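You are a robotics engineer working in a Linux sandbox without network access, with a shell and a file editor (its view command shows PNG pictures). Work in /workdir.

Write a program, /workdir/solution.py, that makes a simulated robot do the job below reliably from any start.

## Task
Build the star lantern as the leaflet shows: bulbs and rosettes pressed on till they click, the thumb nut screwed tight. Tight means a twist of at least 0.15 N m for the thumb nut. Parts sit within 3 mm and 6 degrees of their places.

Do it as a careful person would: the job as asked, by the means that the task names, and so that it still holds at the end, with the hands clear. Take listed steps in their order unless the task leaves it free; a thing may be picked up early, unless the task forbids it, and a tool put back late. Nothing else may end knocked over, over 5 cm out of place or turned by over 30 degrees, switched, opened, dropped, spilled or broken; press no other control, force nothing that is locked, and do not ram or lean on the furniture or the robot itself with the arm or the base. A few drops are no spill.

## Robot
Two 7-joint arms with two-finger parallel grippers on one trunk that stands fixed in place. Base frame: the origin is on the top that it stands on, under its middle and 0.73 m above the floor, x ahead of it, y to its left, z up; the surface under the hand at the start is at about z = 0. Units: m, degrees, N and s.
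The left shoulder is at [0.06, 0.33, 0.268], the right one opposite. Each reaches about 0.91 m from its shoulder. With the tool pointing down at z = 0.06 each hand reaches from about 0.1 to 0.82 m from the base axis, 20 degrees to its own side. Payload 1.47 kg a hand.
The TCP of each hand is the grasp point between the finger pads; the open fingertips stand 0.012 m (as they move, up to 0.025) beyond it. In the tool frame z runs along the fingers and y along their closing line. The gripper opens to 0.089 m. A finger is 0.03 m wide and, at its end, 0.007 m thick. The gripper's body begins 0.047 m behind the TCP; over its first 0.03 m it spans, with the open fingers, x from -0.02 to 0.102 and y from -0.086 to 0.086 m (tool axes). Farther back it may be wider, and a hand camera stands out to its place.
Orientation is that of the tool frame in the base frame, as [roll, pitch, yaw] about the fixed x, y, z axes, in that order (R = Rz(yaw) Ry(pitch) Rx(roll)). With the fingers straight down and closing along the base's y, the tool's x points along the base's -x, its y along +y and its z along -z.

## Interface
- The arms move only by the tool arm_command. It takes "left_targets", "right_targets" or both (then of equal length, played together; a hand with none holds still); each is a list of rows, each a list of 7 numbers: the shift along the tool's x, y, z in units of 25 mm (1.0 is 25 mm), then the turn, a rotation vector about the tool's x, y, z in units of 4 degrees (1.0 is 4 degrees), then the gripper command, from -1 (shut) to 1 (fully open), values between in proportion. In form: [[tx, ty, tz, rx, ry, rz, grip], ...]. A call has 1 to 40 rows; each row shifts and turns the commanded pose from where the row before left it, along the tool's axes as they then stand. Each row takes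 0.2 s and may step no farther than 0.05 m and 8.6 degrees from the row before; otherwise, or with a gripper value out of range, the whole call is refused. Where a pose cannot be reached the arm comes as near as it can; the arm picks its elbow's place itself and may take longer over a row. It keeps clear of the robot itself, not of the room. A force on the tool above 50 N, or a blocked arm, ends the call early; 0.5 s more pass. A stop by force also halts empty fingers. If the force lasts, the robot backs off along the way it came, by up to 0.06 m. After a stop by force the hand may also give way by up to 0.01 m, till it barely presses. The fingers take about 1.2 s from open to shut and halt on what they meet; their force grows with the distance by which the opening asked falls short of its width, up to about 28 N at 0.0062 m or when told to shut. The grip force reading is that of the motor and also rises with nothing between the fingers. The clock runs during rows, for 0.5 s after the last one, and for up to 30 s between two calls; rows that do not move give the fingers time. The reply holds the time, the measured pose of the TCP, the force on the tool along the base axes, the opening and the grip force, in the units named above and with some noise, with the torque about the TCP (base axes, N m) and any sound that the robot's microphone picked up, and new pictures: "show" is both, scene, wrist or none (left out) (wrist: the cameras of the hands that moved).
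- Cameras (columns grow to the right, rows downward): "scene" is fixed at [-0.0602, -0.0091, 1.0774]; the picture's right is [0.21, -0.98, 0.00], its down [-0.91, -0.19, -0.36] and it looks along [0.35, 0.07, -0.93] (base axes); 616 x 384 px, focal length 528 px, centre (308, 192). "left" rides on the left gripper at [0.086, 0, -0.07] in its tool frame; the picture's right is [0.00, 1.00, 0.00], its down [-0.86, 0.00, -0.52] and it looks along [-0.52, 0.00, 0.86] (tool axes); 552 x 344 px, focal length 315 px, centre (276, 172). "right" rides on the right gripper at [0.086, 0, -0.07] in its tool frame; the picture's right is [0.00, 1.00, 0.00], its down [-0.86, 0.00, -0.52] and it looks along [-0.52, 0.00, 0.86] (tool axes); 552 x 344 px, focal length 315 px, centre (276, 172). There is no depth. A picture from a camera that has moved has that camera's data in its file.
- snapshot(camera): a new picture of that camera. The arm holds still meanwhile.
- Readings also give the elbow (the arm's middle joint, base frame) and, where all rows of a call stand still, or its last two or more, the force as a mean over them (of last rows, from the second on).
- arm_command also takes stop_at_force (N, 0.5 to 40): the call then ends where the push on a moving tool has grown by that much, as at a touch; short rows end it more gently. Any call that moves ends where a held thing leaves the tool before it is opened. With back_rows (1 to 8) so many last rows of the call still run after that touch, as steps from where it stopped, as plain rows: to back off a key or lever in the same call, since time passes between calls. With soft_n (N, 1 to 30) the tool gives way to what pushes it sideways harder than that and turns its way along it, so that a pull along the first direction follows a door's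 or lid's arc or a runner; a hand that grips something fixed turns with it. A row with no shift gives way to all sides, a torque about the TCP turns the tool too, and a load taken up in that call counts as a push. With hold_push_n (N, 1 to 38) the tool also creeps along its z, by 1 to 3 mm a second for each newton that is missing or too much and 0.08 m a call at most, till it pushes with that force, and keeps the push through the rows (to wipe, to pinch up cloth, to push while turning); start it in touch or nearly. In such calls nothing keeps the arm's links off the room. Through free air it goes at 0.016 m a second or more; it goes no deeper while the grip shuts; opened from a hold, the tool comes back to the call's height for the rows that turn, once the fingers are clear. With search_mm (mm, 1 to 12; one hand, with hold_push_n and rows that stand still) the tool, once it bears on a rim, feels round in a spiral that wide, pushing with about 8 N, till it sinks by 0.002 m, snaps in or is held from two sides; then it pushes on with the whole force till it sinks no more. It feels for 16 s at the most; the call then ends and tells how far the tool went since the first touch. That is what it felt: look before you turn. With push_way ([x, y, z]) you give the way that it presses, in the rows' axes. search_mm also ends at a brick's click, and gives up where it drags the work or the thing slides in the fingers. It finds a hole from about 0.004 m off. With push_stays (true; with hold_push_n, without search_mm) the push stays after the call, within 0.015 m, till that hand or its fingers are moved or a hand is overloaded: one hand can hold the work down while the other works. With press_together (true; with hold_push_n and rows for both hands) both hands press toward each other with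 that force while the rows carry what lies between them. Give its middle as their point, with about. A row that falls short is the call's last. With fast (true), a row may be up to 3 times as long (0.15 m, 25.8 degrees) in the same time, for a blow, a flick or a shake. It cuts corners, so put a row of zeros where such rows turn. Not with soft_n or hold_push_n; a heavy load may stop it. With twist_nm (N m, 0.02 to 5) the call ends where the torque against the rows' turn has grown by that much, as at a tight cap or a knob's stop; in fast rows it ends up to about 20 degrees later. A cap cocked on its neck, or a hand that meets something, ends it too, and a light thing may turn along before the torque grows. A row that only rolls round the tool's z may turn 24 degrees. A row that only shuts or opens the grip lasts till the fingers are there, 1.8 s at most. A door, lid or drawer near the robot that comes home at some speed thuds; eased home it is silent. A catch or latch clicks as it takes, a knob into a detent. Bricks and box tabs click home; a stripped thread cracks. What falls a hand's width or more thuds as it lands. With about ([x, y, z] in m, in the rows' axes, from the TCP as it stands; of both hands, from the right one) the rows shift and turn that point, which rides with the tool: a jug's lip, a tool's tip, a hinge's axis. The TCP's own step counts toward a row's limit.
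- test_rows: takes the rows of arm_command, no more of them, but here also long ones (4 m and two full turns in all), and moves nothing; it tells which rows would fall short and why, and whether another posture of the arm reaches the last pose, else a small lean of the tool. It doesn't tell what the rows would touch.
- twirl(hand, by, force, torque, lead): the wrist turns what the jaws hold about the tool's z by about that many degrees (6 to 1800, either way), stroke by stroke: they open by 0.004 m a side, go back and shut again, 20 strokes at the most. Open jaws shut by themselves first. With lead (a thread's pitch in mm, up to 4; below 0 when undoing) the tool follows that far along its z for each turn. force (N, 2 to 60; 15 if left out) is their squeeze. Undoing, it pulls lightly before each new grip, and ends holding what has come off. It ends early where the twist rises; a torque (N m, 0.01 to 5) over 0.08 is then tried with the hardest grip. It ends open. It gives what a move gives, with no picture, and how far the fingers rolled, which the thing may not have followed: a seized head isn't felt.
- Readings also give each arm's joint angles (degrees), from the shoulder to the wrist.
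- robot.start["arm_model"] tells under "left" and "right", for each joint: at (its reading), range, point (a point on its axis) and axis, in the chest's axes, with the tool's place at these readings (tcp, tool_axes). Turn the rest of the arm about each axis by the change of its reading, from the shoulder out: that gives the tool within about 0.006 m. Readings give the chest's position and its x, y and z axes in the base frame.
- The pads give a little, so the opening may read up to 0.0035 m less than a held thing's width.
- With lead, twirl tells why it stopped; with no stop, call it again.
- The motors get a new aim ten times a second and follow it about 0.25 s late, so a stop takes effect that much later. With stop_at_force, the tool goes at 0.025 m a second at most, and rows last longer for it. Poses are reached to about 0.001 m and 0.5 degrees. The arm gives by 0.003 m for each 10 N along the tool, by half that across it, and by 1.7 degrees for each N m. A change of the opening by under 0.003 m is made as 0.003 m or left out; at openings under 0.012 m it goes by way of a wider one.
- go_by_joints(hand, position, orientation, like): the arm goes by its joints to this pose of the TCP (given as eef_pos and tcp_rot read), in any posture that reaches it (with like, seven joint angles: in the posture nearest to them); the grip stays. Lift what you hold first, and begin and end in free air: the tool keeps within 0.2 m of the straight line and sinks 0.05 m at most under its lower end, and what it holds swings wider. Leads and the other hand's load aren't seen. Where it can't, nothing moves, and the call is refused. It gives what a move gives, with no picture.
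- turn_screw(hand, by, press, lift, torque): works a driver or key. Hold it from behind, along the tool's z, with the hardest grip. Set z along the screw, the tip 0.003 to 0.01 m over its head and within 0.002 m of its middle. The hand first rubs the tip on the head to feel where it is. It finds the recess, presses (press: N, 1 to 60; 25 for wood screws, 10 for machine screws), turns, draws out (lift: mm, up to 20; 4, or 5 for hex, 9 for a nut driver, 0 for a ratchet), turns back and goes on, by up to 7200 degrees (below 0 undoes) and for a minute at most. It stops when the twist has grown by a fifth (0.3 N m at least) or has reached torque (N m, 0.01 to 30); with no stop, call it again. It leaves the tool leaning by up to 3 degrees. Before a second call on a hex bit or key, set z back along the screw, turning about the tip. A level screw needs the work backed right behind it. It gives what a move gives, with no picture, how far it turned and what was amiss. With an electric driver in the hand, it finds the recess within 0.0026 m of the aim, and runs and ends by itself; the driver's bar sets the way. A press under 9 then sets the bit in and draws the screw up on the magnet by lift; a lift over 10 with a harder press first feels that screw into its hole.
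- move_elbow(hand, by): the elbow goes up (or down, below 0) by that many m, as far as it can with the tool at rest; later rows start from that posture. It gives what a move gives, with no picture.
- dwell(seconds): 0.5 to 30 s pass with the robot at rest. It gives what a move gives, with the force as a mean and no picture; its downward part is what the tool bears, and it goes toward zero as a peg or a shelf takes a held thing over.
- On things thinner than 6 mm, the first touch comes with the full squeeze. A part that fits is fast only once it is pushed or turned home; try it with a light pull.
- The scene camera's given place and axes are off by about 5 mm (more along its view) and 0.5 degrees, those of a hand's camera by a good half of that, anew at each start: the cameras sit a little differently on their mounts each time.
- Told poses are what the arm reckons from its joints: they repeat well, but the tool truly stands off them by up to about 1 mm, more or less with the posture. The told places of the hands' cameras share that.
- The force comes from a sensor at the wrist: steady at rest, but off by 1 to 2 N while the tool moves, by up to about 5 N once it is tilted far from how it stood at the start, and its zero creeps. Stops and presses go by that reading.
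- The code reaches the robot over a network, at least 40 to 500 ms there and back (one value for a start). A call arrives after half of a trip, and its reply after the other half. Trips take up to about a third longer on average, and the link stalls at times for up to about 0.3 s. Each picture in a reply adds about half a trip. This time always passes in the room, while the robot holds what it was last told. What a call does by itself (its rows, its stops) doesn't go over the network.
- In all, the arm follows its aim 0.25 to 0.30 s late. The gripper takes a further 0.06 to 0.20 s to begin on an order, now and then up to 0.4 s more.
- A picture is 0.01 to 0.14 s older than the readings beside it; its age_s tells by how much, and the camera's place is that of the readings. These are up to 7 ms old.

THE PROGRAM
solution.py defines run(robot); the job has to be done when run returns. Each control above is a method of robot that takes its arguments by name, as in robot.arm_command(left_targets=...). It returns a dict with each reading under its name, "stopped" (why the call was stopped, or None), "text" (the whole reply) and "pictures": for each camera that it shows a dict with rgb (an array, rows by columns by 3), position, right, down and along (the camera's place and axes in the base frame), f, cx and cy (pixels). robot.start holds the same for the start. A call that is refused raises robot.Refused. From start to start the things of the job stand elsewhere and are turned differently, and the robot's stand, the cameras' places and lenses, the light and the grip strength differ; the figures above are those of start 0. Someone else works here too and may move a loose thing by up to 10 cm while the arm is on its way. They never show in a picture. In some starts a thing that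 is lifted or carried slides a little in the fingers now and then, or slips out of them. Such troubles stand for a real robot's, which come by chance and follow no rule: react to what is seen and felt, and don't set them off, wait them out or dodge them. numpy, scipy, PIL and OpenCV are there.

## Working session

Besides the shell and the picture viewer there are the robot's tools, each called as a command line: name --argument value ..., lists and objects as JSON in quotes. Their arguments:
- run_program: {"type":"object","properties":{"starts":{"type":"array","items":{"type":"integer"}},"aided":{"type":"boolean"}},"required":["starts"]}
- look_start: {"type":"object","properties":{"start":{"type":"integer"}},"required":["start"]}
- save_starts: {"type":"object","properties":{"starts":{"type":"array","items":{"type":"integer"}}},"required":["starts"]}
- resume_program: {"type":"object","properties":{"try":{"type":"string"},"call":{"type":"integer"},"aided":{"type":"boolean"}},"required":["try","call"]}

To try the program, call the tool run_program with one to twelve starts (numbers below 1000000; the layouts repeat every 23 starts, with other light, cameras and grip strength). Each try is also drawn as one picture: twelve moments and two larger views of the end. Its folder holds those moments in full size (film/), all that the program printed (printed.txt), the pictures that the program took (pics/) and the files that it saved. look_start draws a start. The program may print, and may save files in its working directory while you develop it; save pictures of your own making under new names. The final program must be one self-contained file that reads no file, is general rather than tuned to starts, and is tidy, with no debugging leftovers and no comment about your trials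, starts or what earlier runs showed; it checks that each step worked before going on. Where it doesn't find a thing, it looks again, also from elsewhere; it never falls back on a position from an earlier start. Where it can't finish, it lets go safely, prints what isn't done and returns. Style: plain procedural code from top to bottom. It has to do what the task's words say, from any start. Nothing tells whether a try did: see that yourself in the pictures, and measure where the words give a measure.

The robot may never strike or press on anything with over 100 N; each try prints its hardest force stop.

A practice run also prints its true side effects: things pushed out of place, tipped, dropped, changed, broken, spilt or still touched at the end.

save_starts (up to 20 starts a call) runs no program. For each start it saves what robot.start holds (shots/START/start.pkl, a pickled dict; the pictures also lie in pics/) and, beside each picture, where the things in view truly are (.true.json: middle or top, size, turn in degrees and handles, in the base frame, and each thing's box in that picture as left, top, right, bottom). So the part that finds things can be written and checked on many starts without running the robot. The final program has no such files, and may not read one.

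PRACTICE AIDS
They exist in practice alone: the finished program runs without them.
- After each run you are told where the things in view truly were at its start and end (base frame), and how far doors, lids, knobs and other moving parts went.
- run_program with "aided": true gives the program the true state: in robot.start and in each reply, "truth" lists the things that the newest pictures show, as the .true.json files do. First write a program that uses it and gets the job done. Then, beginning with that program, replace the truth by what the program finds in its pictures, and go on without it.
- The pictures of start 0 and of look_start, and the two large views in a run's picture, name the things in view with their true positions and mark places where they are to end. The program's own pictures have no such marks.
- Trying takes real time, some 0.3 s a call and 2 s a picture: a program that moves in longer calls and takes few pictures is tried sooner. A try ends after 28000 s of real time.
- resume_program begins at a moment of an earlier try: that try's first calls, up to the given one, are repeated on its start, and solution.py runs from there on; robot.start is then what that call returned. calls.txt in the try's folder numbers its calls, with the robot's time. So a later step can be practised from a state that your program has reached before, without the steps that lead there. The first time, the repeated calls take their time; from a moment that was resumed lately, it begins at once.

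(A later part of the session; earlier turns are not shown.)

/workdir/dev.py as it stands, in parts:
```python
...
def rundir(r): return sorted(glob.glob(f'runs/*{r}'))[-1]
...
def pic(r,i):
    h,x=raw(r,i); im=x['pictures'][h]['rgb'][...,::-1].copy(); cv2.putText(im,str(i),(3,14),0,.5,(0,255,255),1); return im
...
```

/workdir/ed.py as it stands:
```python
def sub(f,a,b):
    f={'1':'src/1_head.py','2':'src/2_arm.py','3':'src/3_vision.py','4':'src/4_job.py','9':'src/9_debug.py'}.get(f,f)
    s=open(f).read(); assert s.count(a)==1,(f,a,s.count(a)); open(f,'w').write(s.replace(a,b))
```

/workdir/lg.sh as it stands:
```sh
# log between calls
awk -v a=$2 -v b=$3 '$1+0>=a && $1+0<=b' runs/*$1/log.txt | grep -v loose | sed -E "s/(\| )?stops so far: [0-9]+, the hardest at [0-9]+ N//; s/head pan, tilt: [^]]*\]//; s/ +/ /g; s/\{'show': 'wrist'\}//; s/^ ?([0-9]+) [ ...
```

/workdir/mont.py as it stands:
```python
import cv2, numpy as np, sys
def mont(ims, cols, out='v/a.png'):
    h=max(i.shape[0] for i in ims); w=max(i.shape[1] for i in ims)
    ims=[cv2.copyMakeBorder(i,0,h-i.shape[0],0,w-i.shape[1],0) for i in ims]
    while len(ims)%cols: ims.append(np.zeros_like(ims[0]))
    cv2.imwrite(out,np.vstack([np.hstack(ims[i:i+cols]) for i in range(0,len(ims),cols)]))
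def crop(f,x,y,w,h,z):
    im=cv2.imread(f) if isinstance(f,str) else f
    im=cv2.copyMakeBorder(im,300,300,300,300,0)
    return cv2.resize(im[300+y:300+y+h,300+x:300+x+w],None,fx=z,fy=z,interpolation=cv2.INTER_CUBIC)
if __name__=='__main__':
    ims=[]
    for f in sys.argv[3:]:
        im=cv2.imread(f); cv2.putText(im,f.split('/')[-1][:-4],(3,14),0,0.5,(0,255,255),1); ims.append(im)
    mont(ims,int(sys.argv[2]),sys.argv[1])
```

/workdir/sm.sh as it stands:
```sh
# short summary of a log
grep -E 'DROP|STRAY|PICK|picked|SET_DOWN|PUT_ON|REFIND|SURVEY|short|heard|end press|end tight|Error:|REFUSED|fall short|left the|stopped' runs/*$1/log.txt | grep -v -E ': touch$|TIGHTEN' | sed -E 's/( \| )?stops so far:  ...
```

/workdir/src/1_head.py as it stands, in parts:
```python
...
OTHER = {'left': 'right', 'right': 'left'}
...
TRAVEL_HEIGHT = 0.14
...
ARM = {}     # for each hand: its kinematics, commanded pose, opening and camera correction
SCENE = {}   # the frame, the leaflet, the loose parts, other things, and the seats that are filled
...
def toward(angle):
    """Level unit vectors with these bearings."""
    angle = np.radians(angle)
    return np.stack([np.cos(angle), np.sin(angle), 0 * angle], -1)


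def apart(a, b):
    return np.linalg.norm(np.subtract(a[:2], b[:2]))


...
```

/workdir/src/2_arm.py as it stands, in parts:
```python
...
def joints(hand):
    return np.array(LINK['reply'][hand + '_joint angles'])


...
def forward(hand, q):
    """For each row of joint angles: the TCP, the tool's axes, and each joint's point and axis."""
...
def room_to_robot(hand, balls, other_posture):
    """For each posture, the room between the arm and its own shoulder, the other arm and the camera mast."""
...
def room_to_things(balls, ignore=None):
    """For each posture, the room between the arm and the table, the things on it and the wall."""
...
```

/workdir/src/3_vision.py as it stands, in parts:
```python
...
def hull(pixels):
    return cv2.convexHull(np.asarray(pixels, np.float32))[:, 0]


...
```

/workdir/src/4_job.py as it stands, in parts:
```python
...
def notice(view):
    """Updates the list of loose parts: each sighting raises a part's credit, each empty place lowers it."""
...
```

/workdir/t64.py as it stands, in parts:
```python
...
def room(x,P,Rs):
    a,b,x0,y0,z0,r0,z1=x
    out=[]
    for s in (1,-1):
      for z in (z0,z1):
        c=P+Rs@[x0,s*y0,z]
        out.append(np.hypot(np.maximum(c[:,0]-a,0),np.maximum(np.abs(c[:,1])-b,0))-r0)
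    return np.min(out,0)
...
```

```bash
cd /workdir && python3 -c "
from dev import *
r='030_start53'
mont([pic(r,i) for i in (190,193,199,192)]+[cv2.resize(cv2.imread(f),(552,344)) for f in sorted(glob.glob(rundir(r)+'/film/*.png'))[9:11]],2)
" ; sed -n '/^def make_view/,/^def find_edges/p;/^def open_table/,/^def shows/p' src/3_vision.py | head -190
```

```text
def make_view(hand, reply):
    """A hand camera's picture with its colour classes and the mask of what the fingers leave free."""
    picture = reply['pictures'][hand]
    axes = Rot.from_matrix([picture['right'], picture['down'], picture['along']]).as_matrix()
    view = dict(hand=hand, place=np.array(picture['position']), axes=axes, f=picture['f'],
                centre=np.array([picture['cx'], picture['cy']]) - 0.5)
    rgb = cv2.GaussianBlur(picture['rgb'].astype(np.float32), (0, 0), 0.7) + 1
    coarse = rgb[::4, ::4].reshape(-1, 3)
    tints = coarse / coarse.mean(1, keepdims=True)
    spread = np.ptp(tints, axis=1)
    view['rgb'] = rgb = rgb / np.median(tints[spread <= max(0.25, spread.min())], 0)
    view['grey'] = rgb.mean(2)
    hue, saturation, value = cv2.split(cv2.cvtColor(rgb, cv2.COLOR_RGB2HSV))
    vivid = saturation * value / (value + 10)
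    view['green'] = np.float32((hue > 85) & (hue < 175) & (vivid > 0.2))
    view['dull green'] = np.float32((hue > 62) & (hue < 175) & (vivid > 0.09) & (value < 190))
    view['glass'] = np.float32((hue > 42) & (hue < 100) & (vivid > 0.1) & (vivid < 0.4)) * (1 - view['dull green'])
    view['red'] = np.float32(((hue < 20) | (hue > 330)) & (vivid > 0.24))
    view['gold'] = np.float32((hue >= 20) & (hue < 68) & (vivid > 0.33))
    view['blue'] = np.float32((hue > 200) & (hue < 250) & (vivid > 0.45))
    view['coloured'] = view['green'] + view['red'] + view['gold']
    view['red'] = np.maximum(view['red'], view['gold'] * cv2.dilate(view['red'], np.ones((7, 7))))  # with its gold trim

    p, R = tool_pose(hand)
    half = reply[hand + '_width'] / 2
    tip = tip_length(2 * half)
    free = np.ones(hue.shape, np.float32)
    for side in (1, -1):
        for x, thick, end in ((0.0155, 0.0075, tip), (0.0155, 0.014, tip - 0.016), (0.019, 0.04, tip - 0.046)):
            box = np.array([(a, side * b, c) for a in (-x, x) for b in (half, half + thick) for c in (-0.05, end)])
            paint(free, project(view, p + box @ R.T), 0)
    view['free'] = cv2.erode(free, np.ones((5, 5)), borderValue=0)
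    view['held'] = [(ARM[hand]['load']['kind'], load_pose(hand))] if ARM[hand]['load'] else []
    return view


def find_edges(view, colour, pixels, normals, reach):
def open_table(view):
    """The mask of where loose parts can be seen."""
    mask = view['free'].copy()
    section = ((-0.005, 0), (LEAFLET_DEPTH, 0), (LEAFLET_LEAN, LEAFLET_HEIGHT + 0.005))
    wedge = [(x, side * (LEAFLET_WIDTH / 2 + 0.003), z) for x, z in section for side in (1, -1)]
    paint(mask, project(view, placed(SCENE['leaflet'], wedge)), 0)
    return mask * (1 - covered(view, SCENE['frame']))


def middle_of(polygon):
    m = cv2.moments(polygon)
    return np.array([m['m10'], m['m01']]) / max(m['m00'], 1e-9)


def blobs(view, colour, table):
    """The convex outlines of this colour's patches that lie wholly in sight."""
    mask = cv2.morphologyEx(view[colour], cv2.MORPH_CLOSE, np.ones((3, 3)) if view['place'][2] > 0.3 else np.ones((7, 7)))
    contours, _ = cv2.findContours(np.uint8(mask * table), cv2.RETR_EXTERNAL, cv2.CHAIN_APPROX_NONE)
    inner = cv2.erode(table, np.ones((3, 3)), borderValue=0)
    whole = [c[:, 0] for c in contours if len(c) >= 8 and inner[c[:, 0, 1], c[:, 0, 0]].mean() > 0.85]
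    return [hull(np.vstack([c + d for d in ((0.3, 0), (-0.3, 0), (0, 0.3), (0, -0.3))])) for c in whole]


def match_blob(view, kind, blob):
    """The resting pose in which a part of this kind looks most like the blob, and how alike they are (0 to 1)."""
    body, centre, area = shape(kind), middle_of(blob), cv2.contourArea(blob)
    best, best_score = None, 0
    for yaw in range(0, 360, 6 if kind == 'star point' else 360):
        pose = np.array([0., 0, 0, yaw, 0, 0])
        middle = placed(pose, body).mean(0)
        spot = on_plane(view, centre, middle[2])
        pose[:3] += spot - middle
        pose[:3] += spot - on_plane(view, middle_of(hull(project(view, placed(pose, body)))), middle[2])
        drawn = hull(project(view, placed(pose, body)))
        if not 0.3 < area / max(cv2.contourArea(drawn), 1) < 2.5:
            break
        shared = min(cv2.intersectConvexConvex(drawn, blob)[0], area, cv2.contourArea(drawn))
        score = shared / (area + cv2.contourArea(drawn) - shared)
        if score > best_score:
            best, best_score = pose, score
    return best, best_score


def match_bulb(view, pixel, table):
    """The pose in which a drawn bulb, standing or lying, looks most like the picture near this pixel, and how alike they are."""
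    spot, halves = on_plane(view, pixel, 0.008), list(zip(pieces('bulb'), ((-0.7, 0.7), (0.5, 0))))
    cell = 0.0008 * view['f'] / ((spot - view['place']) @ view['axes'][2])
    grid = pixel + cell * np.stack(np.mgrid[-32:33, -32:33][::-1], -1)
    red, green, _ = np.moveaxis(np.log(sample(view['rgb'], grid) + 3), 2, 0)
    seen = sample(table, grid) > 0.99
    if seen.mean() < 0.7:
        return None, 0
    patch = np.dstack([np.clip(1.5 * (red - np.median(red[seen])), -0.7, 0.5) * seen, np.clip(1.5 * (green - red), -0.7, 0.7) * seen])
    radius = KINDS['bulb']['width'] / 2
    best, best_score = None, 0
    for rest in [(0, 0, 0, 0)] + [(radius, yaw, 90, 0) for yaw in range(0, 360, 12)]:
        pose = np.array([0, 0, *rest], float)
        pose[:2] = (spot - placed(pose, BULB_LENGTH / 2 * UP))[:2]
        glass_nearer = (view['place'] - spot) @ turned(*pose[3:])[:, 2] > 0
        drawn = np.zeros((45, 45, 2), np.float32)
        for half, shade in halves if glass_nearer else halves[::-1]:
            paint(drawn, (project(view, placed(pose, half)) - pixel) / cell + 22, shade)
        likeness = cv2.matchTemplate(patch, cv2.GaussianBlur(drawn, (0, 0), 1 + 0.6 / cell), cv2.TM_CCOEFF_NORMED)
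        _, score, _, corner = cv2.minMaxLoc(likeness)
        if score > best_score:
            pose[:3] += on_plane(view, pixel + cell * (np.array(corner) - 10), 0.008) - spot
            best, best_score = pose, score
    return best, best_score


def find_bulbs(view, table):
    """The bulbs in a view, looked for at green patches and at pale spots of their size."""
    size = view['f'] * KINDS['bulb']['width'] / view['place'][2]
    pale = cv2.morphologyEx(np.log(view['grey']), cv2.MORPH_TOPHAT, np.ones((int(2 * size), int(2 * size)))) > 0.25
    bulbs = []
    for mask, least, convincing in ((view['green'], 0.08, 0.7), (pale, 0.15, 0.82)):
        _, _, stats, middles = cv2.connectedComponentsWithStats(np.uint8(mask * table))
        for (_, _, width, height, area), pixel in zip(stats[1:], middles[1:]):
            if area > least * size ** 2 and max(width, height) < 2.2 * size and in_range(view, pixel):
                pose, score = match_bulb(view, pixel, table)
                if score > 0.5:
                    bulbs.append(dict(kind='bulb', pose=pose, score=score, sure=score > convincing))
    bulbs.sort(key=lambda bulb: -bulb['score'] - bulb['sure'])
    return [bulb for i, bulb in enumerate(bulbs) if all(apart(bulb['pose'], better['pose']) > 0.012 for better in bulbs[:i])]


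def in_range(view, pixel):
    """Whether the table at this pixel is seen steeply enough to judge."""
    return apart(on_plane(view, pixel, 0.01), view['place']) < view['place'][2] + 0.11


def find_parts(view):
    """The kit's parts in a view, as dicts, and other coloured things, as (x, y, radius)."""
    table, parts, others = open_table(view), [], []
    for colour in ('red', 'green', 'gold', 'blue'):
        for blob in blobs(view, colour, table):
            centre = on_plane(view, middle_of(blob), 0.01)
            radius = np.linalg.norm(on_plane(view, blob, 0.01) - centre, axis=1).max()
            if radius < (0.014 if colour == 'green' else 0.009):
                continue
            paint(table, blob, 0)
            kinds = [kind for kind in KINDS if kind != 'bulb' and KINDS[kind]['colour'] == colour]
            kind, pose, score = max([(kind, *match_blob(view, kind, blob)) for kind in kinds], key=lambda m: m[2], default=(0, 0, 0))
            if in_range(view, middle_of(blob)) and score > 0.72:
                parts.append(dict(kind=kind, pose=pose, score=score, sure=True))
            elif in_range(view, middle_of(blob)) and 0.016 < radius < 0.045:
                others.append((*centre[:2], radius))
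    return parts + find_bulbs(view, table), others


def draw(canvas, body, top, top_in_front):
    """Draws a part from its pieces' pixels: 1 where its coloured body shows and 2 where its top does."""
    for pixels, label in ((body, 1), (top, 2)) if top_in_front else ((top, 2), (body, 1)):
        paint(canvas, pixels, label)
    return canvas


def shows(view, kind, pose):
```

View /workdir/v/a.png

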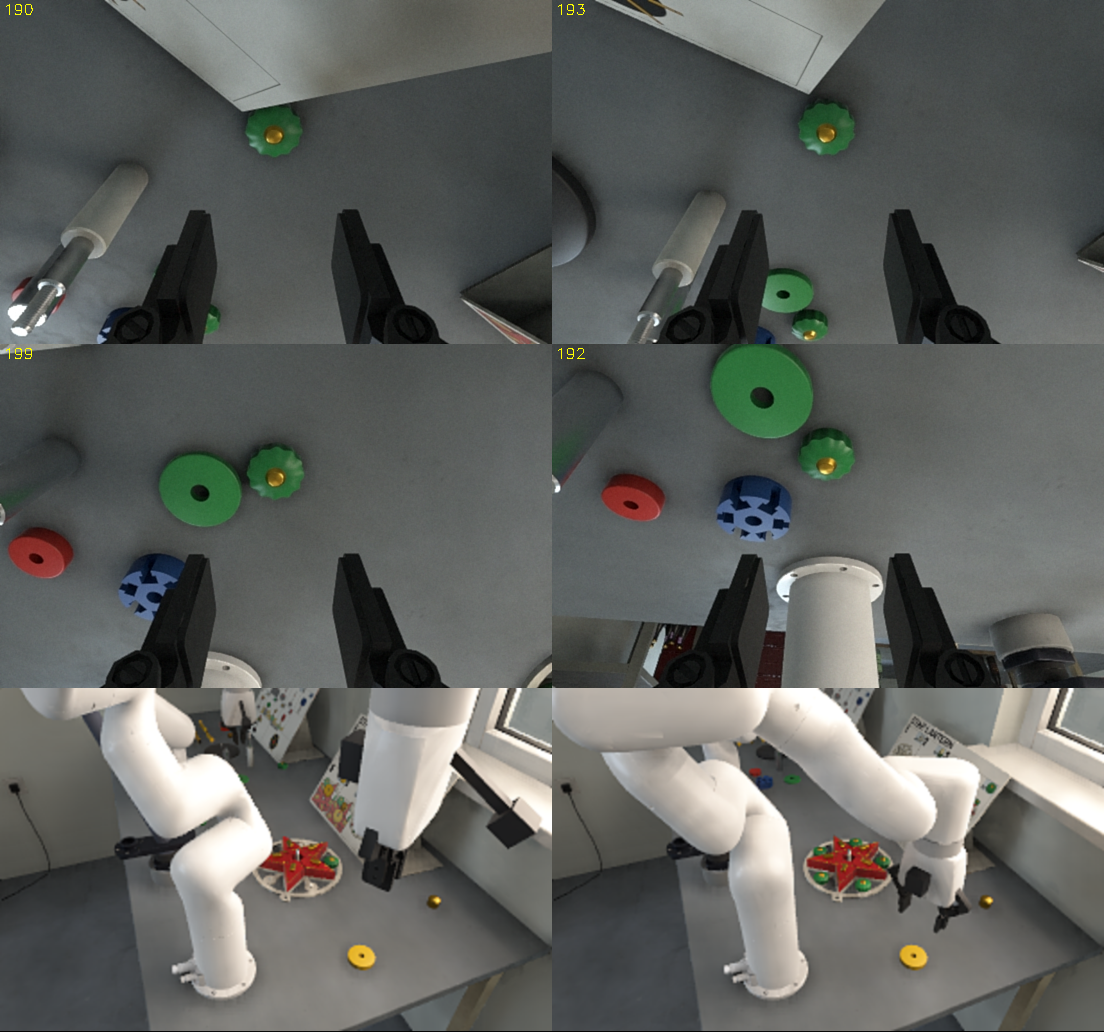

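```bash
cd /workdir && cat > e4.py <<'EOF'
from ed import sub
sub('2','''        # Beyond the outermost parts the table belongs to other work, which may stand tall.
        spread = ([part['pose'][:2] for part in SCENE['loose']] + SCENE['table'] - SCENE['leaflet'][:2]) @ axes[:2, 1]
        gaps.append(np.maximum(np.minimum(across - min(spread), max(spread) - across) + 0.11, height - 0.29))
''','')
sub('2','''    return (np.min(gaps, 0) - radii).min(1)

''','''    return (np.min(gaps, 0) - radii).min(1)


def room_to_neighbours(balls, places=()):
    """For each posture, the room to other work, which may stand tall to either side of the kit's area and these places."""
    centres, radii = balls[0][:, 6:], balls[1][6:]
    if SCENE['leaflet'] is None:
        return np.ones(len(centres))
    sideways = toward(SCENE['leaflet'][3] + 90)
    across, spread = centres @ sideways, np.array([*SCENE['area'], *places]) @ sideways[:2]
    return (np.maximum(np.minimum(across - min(spread), max(spread) - across) + 0.11, centres[..., 2] - 0.29) - radii).min(1)

''')
sub('2','''        room = np.minimum(room_to_things(balls), room_to_robot(hand, balls, joints(OTHER[hand])))
        height = forward(hand, way)[0][:, 2]
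        if height.min() > min(TRAVEL_HEIGHT - 0.01, *height[[0, -1]]) - 0.005 and room.min() > min(0.012, *room[[0, -1]]) - 0.002:
''','''        rooms = np.minimum(room_to_things(balls), room_to_robot(hand, balls, joints(OTHER[hand]))), room_to_neighbours(balls)
        clear = all(room.min() > min(0.012, *room[[0, -1]]) - 0.002 for room in rooms)
        height = forward(hand, way)[0][:, 2]
        if clear and height.min() > min(TRAVEL_HEIGHT - 0.01, *height[[0, -1]]) - 0.005:
''')
sub('2','''    A plan has a hand, an opening, a cost, and tool poses that are joined by straight lines.
''','''    A plan has a hand, an opening, a cost, tool poses that are joined by straight lines and, if it grips a part, that part's pose.
''')
sub('2','''        rooms = [room_to_things(balls, ignore)] + [room_to_robot(hand, balls, parked) for parked in parkings]
''','''        strain += np.maximum(0, 1.5 - room_to_neighbours(balls) / 0.02).reshape(len(path), -1).max(0)
        places = [plan['pose'][:2] for plan in mine if 'pose' in plan]
        rooms = [np.minimum(room_to_things(balls, ignore), room_to_neighbours(balls, places))]
        rooms += [room_to_robot(hand, balls, parked) for parked in parkings]
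''')
sub('4','''    SCENE['table'] += [tuple(part['pose'][:2]) for part in SCENE['loose'] if part['credit'] > 1 and part['seen'] is view]
    SCENE['table'] = [tuple(corner) for corner in hull(SCENE['table'] + [SCENE['leaflet'][:2]])]
''','')
sub('4','''    for view in views:
        notice(view)


def track_frame''','''    for view in views:
        notice(view)
    SCENE['area'] += [SCENE['leaflet'][:2]] + [part['pose'][:2] for part in SCENE['loose'] if part['credit'] > 0.85]


def track_frame''')
sub('4',"""    table = hull(SCENE['table'])
""","""    area = hull(SCENE['area'])
""")
sub('4','''        on_table = cv2.pointPolygonTest(table, tuple(spots[i, :2]), True) > 0.01
        if on_table and''','''        inside = cv2.pointPolygonTest(area, tuple(spots[i, :2]), True) > 0.01
        if inside and''')
sub('4',"table=[(0.06, 0.33), (0.06, -0.33)])","area=[])")
sub('4',"""'camera fix': np.zeros(6), 'load': None}
""","""'camera fix': np.zeros(6), 'load': None}
        SCENE['area'].append(ARM[hand]['points'][0, :2])
""")
sub('4','''    SCENE['others'] = [thing for thing in SCENE['others'] if apart(thing, spot) > 0.05]
    tried = []
''','''    tried = []
''')
sub('4','''        if kind == 'thumb nut':
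            pose = right_way_round''','''        SCENE['others'] = [thing for thing in SCENE['others'] if apart(thing, spot) > 0.025]
        if kind == 'thumb nut':
            pose = right_way_round''')
EOF
python3 e4.py; grep -n "'table'" src/*.py; sed -n '/^def shows/,/^def stray_patches/p' src/3_vision.py; grep -h -m1 ' loose ' runs/0[23][07]_*/log.txt | grep -oE '[a-z-]+\([-0-9]+,[-0-9]+,y[-0-9]+\)c(0\.[0-9]|1\.0)' | tr '\n' ' '
```

```text
def shows(view, kind, pose):
    """Whether the picture has the part's colour where an upright part in this pose would be seen."""
    drawn = draw(np.zeros_like(view['free']), *[project(view, placed(pose, piece)) for piece in pieces(kind)], kind == 'bulb')
    expected = (drawn == 1) * view['free']
    return np.sum(expected * view[KINDS[kind]['colour']]) >= 0.2 * expected.sum()


def unexplained(view):
    """The mask of where no known part is seen."""
    return open_table(view) * (1 - covered(view, SCENE['frame'], [(part['kind'], part['pose']) for part in SCENE['loose']]))


def colours(view, kind):
    """The masks of the colours that this kind's body and top have."""
    body, top = view[KINDS[kind]['colour']], view['glass'] if kind == 'bulb' else cv2.medianBlur(view['gold'], 5)
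    return body * (1 - top) if kind == 'star point' else body, top


def stray_patches(view, kind):
ros(516,469,y0)c0.9 ros(86,129,y0)c0.9 sta(117,91,y0)c0.9 cen(162,-363,y0)c0.9 sta(221,-416,y96)c0.9 bul-(38,149,y288)c0.9 ros(47,113,y0)c0.9 ros(109,165,y0)c0.9 cen(203,-391,y0)c0.9 ros(53,204,y0)c0.9 sta(248,-296,y90)c0.9 cen(192,-385,y0)c0.9 cen(-7,-239,y0)c0.9 sta(44,-112,y258)c0.9 bul-(232,361,y192)c0.9 sta(116,-183,y216)c0.9 sta(135,158,y198)c0.9 sta(245,-376,y324)c0.9 ros(514,470,y0)c0.9 ros(85,139,y0)c0.9 bul-(190,397,y180)c0.9 cen(225,-408,y0)c1.0 ros(184,347,y0)c1.0 sta(218,-415,y90)c0.9 bul-(39,149,y288)c0.9 ros(196,306,y0)c1.0 sta(186,-382,y216)c0.9 sta(51,-139,y132)c0.9 ros(226,322,y0)c1.0 sta(193,-430,y324)c0.9 sta(220,-311,y102)c0.9 ros(194,325,y0)c1.0 cen(116,-191,y0)c0.9 ros(168,369,y0)c0.9 sta(267,-333,y318)c0.9 ros(87,170,y0)c0.9 sta(116,91,y0)c0.9 sta(31,-215,y126)c0.9 sta(457,-529,y246)c0.9 bul-(200,339,y108)c0.9 ros(52,199,y0)c0.9 cen(-6,-238,y0)c0.9 
```

```bash
cd /workdir && bash lg.sh 030_start63 242 256 260; echo; bash sm.sh 030_start63 900 | cut -c200-900; bash lg.sh 030_start63 322 335 200; echo; bash lg.sh 030_start53 594 612 150; echo;  bash lg.sh 030_start53 1112 1132 150
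```

```text
242 r [386. -8.3 138.6] F [-0.2, 0.4, -0.3] w 0.0 
242 end press_home True
242 end put_on None
242 heading 19.0
242 PICK bulb [121.8 251.7 7. 72. 90. 0. ]
242 ranked 336 -> 13 [('r', 10.53, 75, 62)]
243 r [386.1 -8.4 138.5] F [-0.1, 0.4, -0.3] w 28.8 
244 . go_by r [329.5 40.5 182.9] F [0.0, 0.0, -1.3] w 28.8 [ 48 8 -4 115 23 70 -124] 
245 . go_by r [291.3 151.5 139.7] F [-0.3, 0.7, -3.2] w 28.8 [ 38 31 5 104 58 78 -135] 
247 r [291.5 151.7 140. ] F [-0.4, 0.7, -2.8] w 28.8  
247 view 50 right
247 fit bulb [50] [122.1 252.3 7. 74. 90. 0. ] moved [ 0.2 1.4 -0. 2. 0. 0. ] share 0.97
247 ranked 1 -> 1 [('r', 5.63, 75, 62)]
248 r [156.2 241.9 53.3] F [-0.1, 0.7, -3.1] w 28.8 
249 r [156.7 241.7 53.6] F [-0.1, 0.7, -3.0] w 28.8  
249 view 51 right
249 fit bulb [50, 51] [121.2 253.1 6.7 72.8 90. 0. ] moved [-0.9 0.8 -0.3 -1.2 0. 0. ] share 0.88
250 r [140.7 251.4 33.4] F [-0.1, 0.6, -2.7] w 28.8 {'stop_at_force': 4} right hand out of reach, approached as far as the arm can: row 9 (row 9: the arm would meet the robot's body; short by 0.004 m and 0.0 degrees)
251 r [156.7 241.5 53.8] F [-0.1, 0.6, -3.2] w 28.8 
252 r [294.4 158. 140.4] F [-0.3, 0.6, -2.8] w 28.8 
252 picked None FAILED
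252 heading 19.0
252 PICK bulb [545.1 338. 7. 48. 90. 0. ]
252 ranked 336 -> 6 [('l', 5.13, 90, -20)]
253 l [212. 547. 408.1] F [0.4, 0.5, 0.7] w 29.2 
254 . go_by r [ 211.7 -547.3 408.7] F [-0.4, 0.1, -0.1] w 28.8 [-54 -38 0 120 0 98 0] 
255 . go_by l [424.5 394.3 379.6] F [-0.1, 0.8, 1.1] w 29.2 [-11 -20 1 112 0 88 106] 
256 . go_by l [523.1 369.7 140.5] F [-0.5, 0.4, 0.8] w 29.2 [ -9 0 0 137 28 34 106] 

) r on s2.1 snap25 | 242 bul(121,251) 250 . arm_c r [140.7 251.4 33.4] F [-0.1, 0.6, -2.7] w 28.8 {'stop_at_force': 4} right hand out of reach, approached as far as the arm can:  FAIL | 252 bul(545,338) l dn | 271 bul(285,-160) l dn | 288 bul(240,-130) l on s2.6 snap32 | 322 bul(122,252) r dn | 338 bul(420,200) r dn | 355 bul(210,185) r on s2.8 snap20 | 391 sta(181,-219) l dn | 408 sta(195,-145) l on s1.4 | 429 sta(281,-271) l on s1.5 | 450 sta(411,-162) l on s1.8 | 471 sta(166,49) r on s1.4 | 493 sta(273,-397) r dn | 509 sta(375,-220) r on s1.5 | 535 ros(289,258) r on s3.2 snap9 | 559 ros(348,376) l on s2.7 snap8 | 583 ros(395,291) l on s6.2 s1.1 s1.9 snap12 | 607 ros(417,378) l on s3.5 snap

322 l [328.9 -16.5 139.7] F [0.3, 0.4, 1.2] w 0.0 
322 end press_home True
322 end put_on None
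322 heading 18.8
322 PICK bulb [122.1 252.3 7. 74. 90. 0. ]
322 ranked 336 -> 12 [('r', 11.31, 60, 50)]
323 . go_by l [308.8 421.5 408.6] F [0.0, 1.1, 1.1] w 0.0 [-19 -38 -1 120 0 98 0] 
324 . go_by r [213.8 168.2 140.1] F [-0.1, 1.8, -1.0] w 28.8 [ 52 14 5 125 67 52 -126] 
326 r [213.8 167.9 140.2] F [-0.4, 1.4, -1.3] w 28.8  
326 view 63 right
326 fit bulb [63] [121.4 252.9 7. 71.9 90. 0. ] moved [-0.1 1.6 0. -0.1 0. 0. ] share 0.94
326 ranked 1 -> 1 [('r', 5.93, 60, 50)]
327 r [143.5 239.4 56. ] F [0.3, 1.2, -1.4] w 28.8 
328 r [143.7 239.2 56.1] F [0.3, 1.5, -1.5] w 28.8  
328 view 64 right
328 fit bulb [63, 64] [121.2 253.5 6.7 71.6 90. 0. ] moved [-0.2 0.6 -0.3 -0.3 0. 0. ] share 0.84
329 r [129.6 256. 29.5] F [0.1, 1.5, -1.8] w 28.8 {'stop_at_force': 4} 
330 r [129.7 255.6 29.4] F [0.1, 1.7, -1.5] w 20.5 
331 r [143.8 239.1 56.2] F [-0.1, 1.1, -1.5] w 20.5 
332 r [210.6 165.8 139.8] F [0.0, 1.3, -1.1] w 20.5 
332 picked right [-14.7 -7.8 17.8]
332 SET_DOWN right
332 ranked 384 -> 202 [('r', 0.23, 0, 0)]
332 ranked 384 -> 178 [('r', 3.36, None, None)]
333 . go_by r [427.9 200. 139.8] F [0.3, 2.1, -1.1] w 20.5 [ 38 35 5 94 59 57 -116] 
335 r [428.2 200.6 42. ] F [0.3, 2.0, -0.7] w 20.5 

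594 r [315.2 244.2 27.1] F [0.7, 0.3, 0.3] w 36.7 
595 r [315.9 243.7 53.2] F [0.5, 0.6, -0.6] w 36.7 
596 r [315.6 244.3 140.3] F [0.3, 0.5, -0.2] w 36.7 
596 picked right [ 0.1 -0. 27.3]
596 PUT_ON right
596 ranked 200 -> 28 [('r', 1.5, 150, None)]
597 . go_by r [395.8 -98.5 139.9] F [0.7, 0.1, -0.3] w 36.7 [ 37 -5 -2 138 -1 47 -129] 
599 r [395.9 -97.9 139.9] F [0.7, 0.2, -0.3] w 36.7  
599 view 117 right
599 fit frame [117] [309.7 -73.5 0.8 236.9 0. 0. ] moved [-1.4 1.2 -0.5 0.2 0. 0. ] share 0.68
600 r [394.4 -97. 49. ] F [0.7, 0.3, -0.1] w 36.7 
601 r [394.5 -97. 48.9] F [0.5, 0.3, -0.1] w 36.7  
601 view 118 right
601 fit frame [118] [309.7 -71.3 0.3 236.9 0. 0. ] moved [-0.1 2.1 -0.5 0. 0. 0. ] share 0.35
602 r [395. -96.7 139.5] F [0.5, -0.1, -0.7] w 36.7 
602 REFIND_FRAME
602 ranked 72 -> 62 [('r', 0.06, None, None)]
603 . go_by r [ 348. -140.1 319.1] F [0.2, 0.1, -0.6] w 36.7 [ 18 -24 -1 128 24 83 -107] 
605 r [ 347.6 -139.7 319. ] F [0.6, 0.2, -0.2] w 36.7  
605 view 119 right
605 fit frame [119] [310.8 -73.6 -0.7 236.7 0. 0. ] moved [ 0.8 -1.6 -0.7 -0.3 0. 0. ] share 1.00
605 end refind_frame None
605 ranked 200 -> 28 [('r', 1.47, 150, None)]
606 . go_by r [395.8 -97.1 138.9] F [0.6, 0.3, -0.2] w 36.7 [ 33 -4 2 138 0 46 -130] 
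608 r [396. -97.2 139.8] F [0.5, 0.4, -0.3] w 36.7  
608 view 120 right
608 fit frame [120] [310.6 -73.2 -1.2 236.6 0. 0. ] moved [-0.2 0.5 -0.5 -0. 0. 0. ] share 0.96
609 r [395.9 -96.9 47.6] F [0.8, 0.4, -0.1] w 36.7 
610 r [395.6 -96.8 47.7] F [0.7, 0.6, -0.2] w 36.7  
610 view 121 right
610 fit frame [121] [310.3 -73.2 -1.5 236.6 0. 0. ] moved [-0.3 -0.1 -0.3 0. 0. 0. ] share 0.86
611 r [395.4 -96.9 42.7] F [0.5, 0.2, -0.1] w 36.7 
611 short 10.9 [ 0.1 -0.4]
612 r [395.4 -96.7 40. ] F [0.4, 0.5, 0.4] w 36.7 {'stop_at_force': 8} stopped in row 5 (right hand): touch
612 short 8.2 [ 0.1 -0.2]

1112 r [ 329.8 -387.4 24.5] F [0.3, 0.4, 0.0] w 65.3 {'stop_at_force': 4} 
1113 r [ 330.1 -387.4 24.8] F [0.3, 0.4, 0.1] w 52.4 
1114 r [ 329.6 -387.5 52.1] F [0.3, 0.2, -0.4] w 52.4 
1115 r [ 329.7 -387.8 140.8] F [0.3, 0.3, -0.2] w 52.4 
1115 picked right [-0.3 -0. 25.4]
1115 PUT_ON right
1115 ranked 40 -> 28 [('r', 2.4, 30, None)]
1116 . go_by r [307.7 -75.6 140.3] F [0.5, 0.3, -0.5] w 52.4 [ 45 -15 1 148 0 47 -2] 
1118 r [307.9 -76.1 140.3] F [0.4, 0.3, -0.5] w 52.4  
1118 view 229 right
1118 fit frame [229] [306.9 -74.3 0.7 236.2 0. 0. ] moved [-1. 2.1 -0.4 -0.5 0. 0. ] share 0.55
1119 r [307.4 -74. 91.6] F [0.4, 0.3, -0.2] w 52.4 
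1120 r [307.4 -74.1 91.4] F [0.2, 0.3, -0.5] w 52.4  
1120 view 230 right
1120 fit frame [230] [306.6 -76.5 -0.1 236.2 0. 0. ] moved [-0.4 -2.1 -0.8 0. 0. 0. ] share 0.44
1121 r [307.1 -74.3 139.6] F [0.2, 0.5, -0.4] w 52.4 
1121 REFIND_FRAME
1121 ranked 72 -> 62 [('r', 0.08, None, None)]
1122 . go_by r [ 252.9 -128.7 318.8] F [0.4, 0.7, -0.5] w 52.4 [ 45 -64 1 156 1 63 0] 
1124 r [ 253.2 -128.6 318.5] F [0.4, 0.6, -0.5] w 52.4  
1124 view 231 right
1124 fit frame [231] [307.5 -75.4 -0.7 92.4 0. 0. ] moved [-0.5 -1.4 -0.7 -0.6 0. 0. ] share 1.00
1124 end refind_frame None
1124 ranked 40 -> 28 [('r', 2.39, 30, None)]
1125 . go_by r [307.3 -75.3 139.4] F [0.5, 0.2, -0.6] w 52.4 [ 46 -15 0 148 0 46 -20] 
1127 r [307.2 -75.3 139.9] F [0.4, 0.5, -0.3] w 52.4  
1127 view 232 right
1127 fit frame [232] [307.4 -75.8 -1.3 236.7 0. 0. ] moved [-0.1 -0.5 -0.6 0.2 0. 0. ] share 0.98
1128 r [307.1 -75.5 89.2] F [0.5, 0.4, -0.3] w 52.4 
1129 r [307. -75.4 89.6] F [0.4, 0.5, 0.0] w 52.4  
1129 view 233 right
1129 fit frame [233] [307.3 -75.9 -1.6 236.7 0. 0. ] moved [-0.1 -0.1 -0.3 -0. 0. 0. ] share 0.95
1130 r [307. -75.4 85.4] F [0.3, 0.5, -0.3] w 52.4 
1130 short 28.2 [-0.4 0.3]
1131 r [307.3 -75.2 59.3] F [-0.2, -0.2, 2.5] w 52.4 {'stop_at_force': 8} 
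1132 r [307.4 -75.3 59.1] F [-0.8, 0.1, 6.8] w 52.4 
1132 short 1.9 [-0.1 0.5]
```

```bash
cd /workdir && ls && wc -l src/*.py && cat build.sh && cat src/1_head.py
```

```text
arm0.pkl
arm1.pkl
build.sh
cal.pkl
dev.py
e1.py
e2.py
e3.py
e4.py
ed.py
ex1.py
ex10.py
ex11.py
ex12.py
ex13.py
ex14.py
ex2.py
ex3.py
ex4.py
ex5.py
ex6.py
ex7.py
ex8.py
ex9.py
exlib.py
kin.py
lg.sh
mont.py
o1.txt
o2.txt
old22
old27
pics
resume.py
runs
shots
sm.sh
solution.py
src
start0
stats.py
t1.py
t10.py
t11.py
t12.py
t13.py
t14.py
t15.py
t16.py
t17.py
t18.py
t19.py
t2.py
t20.py
t21.py
t22.py
t23.py
t24.py
t25.py
t26.py
t27.py
t28.py
t29.py
t3.py
t30.py
t31.py
t32.py
t33.py
t34.py
t35.py
t36.py
t37.py
t38.py
t39.py
t4.py
t40.py
t41.py
t42.py
t43.py
t44.py
t45.py
t46.py
t47.py
t48.py
t49.py
t5.py
t50.py
t51.py
t52.py
t53.py
t6.py
t60.py
t61.py
t62.py
t63.py
t64.py
t65.py
t66.py
t67.py
t68.py
t69.py
t7.py
t70.py
t71.py
t72.py
t8.py
t9.py
v
viz.py
  145 src/1_head.py
  348 src/2_arm.py
  433 src/3_vision.py
  683 src/4_job.py
   82 src/9_debug.py
 1691 total
cd /workdir; cat src/1_head.py src/2_arm.py src/3_vision.py src/4_job.py > solution.py
[ "$1" = dbg ] && cat src/9_debug.py >> solution.py
python3 -c "import solution"
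"""Builds the star lantern: bulbs, star points, rosettes, centre disc and thumb nut, in that order.

Everything is found with the hand cameras, which are first calibrated on the lantern frame.
Lengths are in metres and angles in degrees. A thing's pose is (x, y, z, yaw, pitch, roll) of its foot.
"""
import cv2
import numpy as np
from scipy.optimize import least_squares, minimize
from scipy.spatial import ConvexHull
from scipy.spatial.transform import Rotation as Rot

# ---------------------------------------------------------------- what is known beforehand

SIDE = {'left': 1, 'right': -1}
OTHER = {'left': 'right', 'right': 'left'}
UP = np.array([0., 0, 1])
FULL_OPENING = 0.0888
CAMERA_AT = np.array([0.086, 0, -0.07])
FINGER_WIDTH = 0.03
TRAVEL_HEIGHT = 0.14
TAKING_PLAY, LEAVING_PLAY = 0.011, 0.007  # how much wider than a part the jaws open

FRAME_RADIUS, PLATE_TOP, STUD_TOP, STUD_WIDTH = 0.115, 0.006, 0.058, 0.01
FIRM_HEADING = 19  # the frame's turn against the table at which it bears a press on any seat without skidding
LEAFLET_WIDTH, LEAFLET_DEPTH, LEAFLET_HEIGHT, LEAFLET_LEAN = 0.42, 0.193, 0.265, 0.153
SOCKET_LENGTH, BULB_LENGTH, FIN_LENGTH = 0.009, 0.018, 0.024
THREAD_PITCH = 0.0013
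TWIST_AIMED_AT, TWIST_ACCEPTED = 0.28, 0.2  # N m, both well over the 0.15 that counts as tight

# For each kind of part, in the leaflet's order:
#   profile  (radius, height) pairs of a round part       width   what the jaws close on
#   hold     the fingertips' height over its foot         seat    (radius, bearing, height) on the frame
#   entry    how far over its seat it may first touch     engaged how near its seat it comes once it has found it
#   body     the height up to which it has its colour     clicks  whether it has to be pressed home
KINDS = {
    'bulb': dict(
        count=5, colour='dull green', clicks=True, width=0.014, hold=0.003, seat=(0.048, 0, 0.011), entry=0.006, engaged=0.0038,
        body=SOCKET_LENGTH, profile=[(0.007, 0), (0.007, SOCKET_LENGTH), (0.0066, 0.0132), (0.0051, 0.0157), (0.0025, 0.0178)]),
    'star point': dict(
        count=5, colour='red', clicks=False, width=0.012, hold=0.028, seat=(0.052, 0, 0.006), entry=0.027, engaged=0.0022,
        body=0.0266, corners=[(-0.038, 0.0095), (-0.0146, 0.0263), (0.0542, 0.0001)], top=0.039),
    'rosette': dict(
        count=5, colour='green', clicks=True, width=0.036, hold=0.003, seat=(0.088, 36, 0.006), entry=0.008, engaged=0.004,
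        body=0.012, profile=[(0.0182, 0), (0.019, 0.0111), (0.004, 0.012), (0.004, 0.017)]),
    'centre disc': dict(
        count=1, colour='gold', clicks=False, width=0.054, hold=0.003, seat=(0, 0, 0.0335), entry=0.025, engaged=0.0028,
        body=0.012, profile=[(0.027, 0), (0.027, 0.0107), (0.025, 0.012)]),
    'thumb nut': dict(
        count=1, colour='gold', clicks=False, width=0.026, hold=0.006, seat=(0, 0, 0.0455), entry=0.013, engaged=0.01,
        body=0.023, profile=[(0.0136, 0), (0.0134, 0.018), (0.004, 0.023)]),
}

# ---------------------------------------------------------------- what is learnt while working

LINK = {}    # the robot, its newest readings and the sounds heard
ARM = {}     # for each hand: its kinematics, commanded pose, opening and camera correction
SCENE = {}   # the frame, the leaflet, the loose parts, other things, and the seats that are filled


# ---------------------------------------------------------------- geometry

def wrap(angle):
    return (np.asarray(angle) + 180) % 360 - 180


def bearing(vector):
    return np.degrees(np.arctan2(vector[..., 1], vector[..., 0]))


def toward(angle):
    """Level unit vectors with these bearings."""
    angle = np.radians(angle)
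    return np.stack([np.cos(angle), np.sin(angle), 0 * angle], -1)


def apart(a, b):
    return np.linalg.norm(np.subtract(a[:2], b[:2]))


def turned(yaw, pitch=0, roll=0):
    return Rot.from_euler('ZYX', [yaw, pitch, roll], degrees=True).as_matrix()


def pointing(heading, tilt=0):
    """Tool axes with the camera on the side of `heading` and the fingers swung that way by `tilt` from straight down."""
    return turned(heading, -tilt, 180)


def placed(pose, points):
    return np.asarray(points) @ turned(*pose[3:]).T + pose[:3]


def shape(kind):
    """Points whose convex hull is the part's body."""
    spec = KINDS[kind]
    if 'corners' in spec:
        return np.array([(x, s * y, z) for x, y in spec['corners'] for s in (1, -1) for z in (0, spec['body'])])
    return np.vstack([r * toward(np.arange(0, 360, 10)) + z * UP for r, z in spec['profile']])


def pieces(kind):
    """Points whose hulls are the part's coloured body and what stands on that: glass, fin or bead."""
    spec, points = KINDS[kind], shape(kind)
    if 'corners' in spec:
        return points, np.array([(x * FIN_LENGTH / 2, y * spec['width'] / 2, z)
                                 for x in (1, -1) for y in (1, -1) for z in (spec['body'], spec['top'])])
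    return points[points[:, 2] <= spec['body']], points[points[:, 2] >= spec['body']]


def lying(pose):
    return abs(pose[4]) > 45


def seat_pose(kind, number, frame=None):
    radius, angle, height = KINDS[kind]['seat']
    angle += 72 * number
    frame = SCENE['frame'] if frame is None else frame
    return np.array([*placed(frame, radius * toward(angle) + height * UP), frame[3] + angle, 0, 0])


def frame_outline():
    """Points along the edges of the frame's top face, with their outward normals."""
    rim, inner, pad = toward(np.arange(8, 65, 2)), toward(np.r_[7:28:2, 45:66:2]), toward(np.r_[91:182:10, -109:-18:10])
    points = [FRAME_RADIUS * rim, 0.104 * inner, 0.088 * toward(36) + 0.016 * pad]
    normals = [rim, -inner, pad]
    for side in (1, -1):
        corner = 0.0483 * toward(36 * side)
        flank = np.array([0.114, 0, 0]) - corner
        points += [np.linspace(0.058, 0.070, 5)[:, None] * toward(36) + side * 0.006 * toward(126),
                   corner + np.linspace(0.2, 0.75, 14)[:, None] * flank]
        normals += [[side * toward(126)] * 5, [toward(bearing(flank) + 90 * side)] * 14]
    fifths = [turned(72 * k).T for k in range(5)]
    return (np.vstack([np.vstack(points) @ f for f in fifths]) + PLATE_TOP * UP,
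            np.vstack([np.vstack(normals) @ f for f in fifths]))


def ground(points):
    """The height of the table or of the bare frame under these points."""
    local = (points - SCENE['frame'][:3]) @ turned(SCENE['frame'][3])
    radius, angle = np.linalg.norm(local[..., :2], axis=-1), np.abs(wrap(5 * bearing(local))) / 5
    x, y, _ = np.moveaxis(radius[..., None] * toward(angle), -1, 0)
    u, v, _ = np.moveaxis(radius[..., None] * toward(36 - angle), -1, 0)
    to_peg, flank = np.hypot(u - 0.088, v), x + y / 0.379
    plate = (radius < FRAME_RADIUS) & ((radius > 0.104) | (to_peg < 0.016) | (v < 0.006) | (flank < 0.114))
    return np.select([np.hypot(x - 0.048, y) < 0.004, to_peg < 0.004, (flank < 0.096) & (v > 0.004), plate], [0.017, 0.014, 0.011, PLATE_TOP])
```

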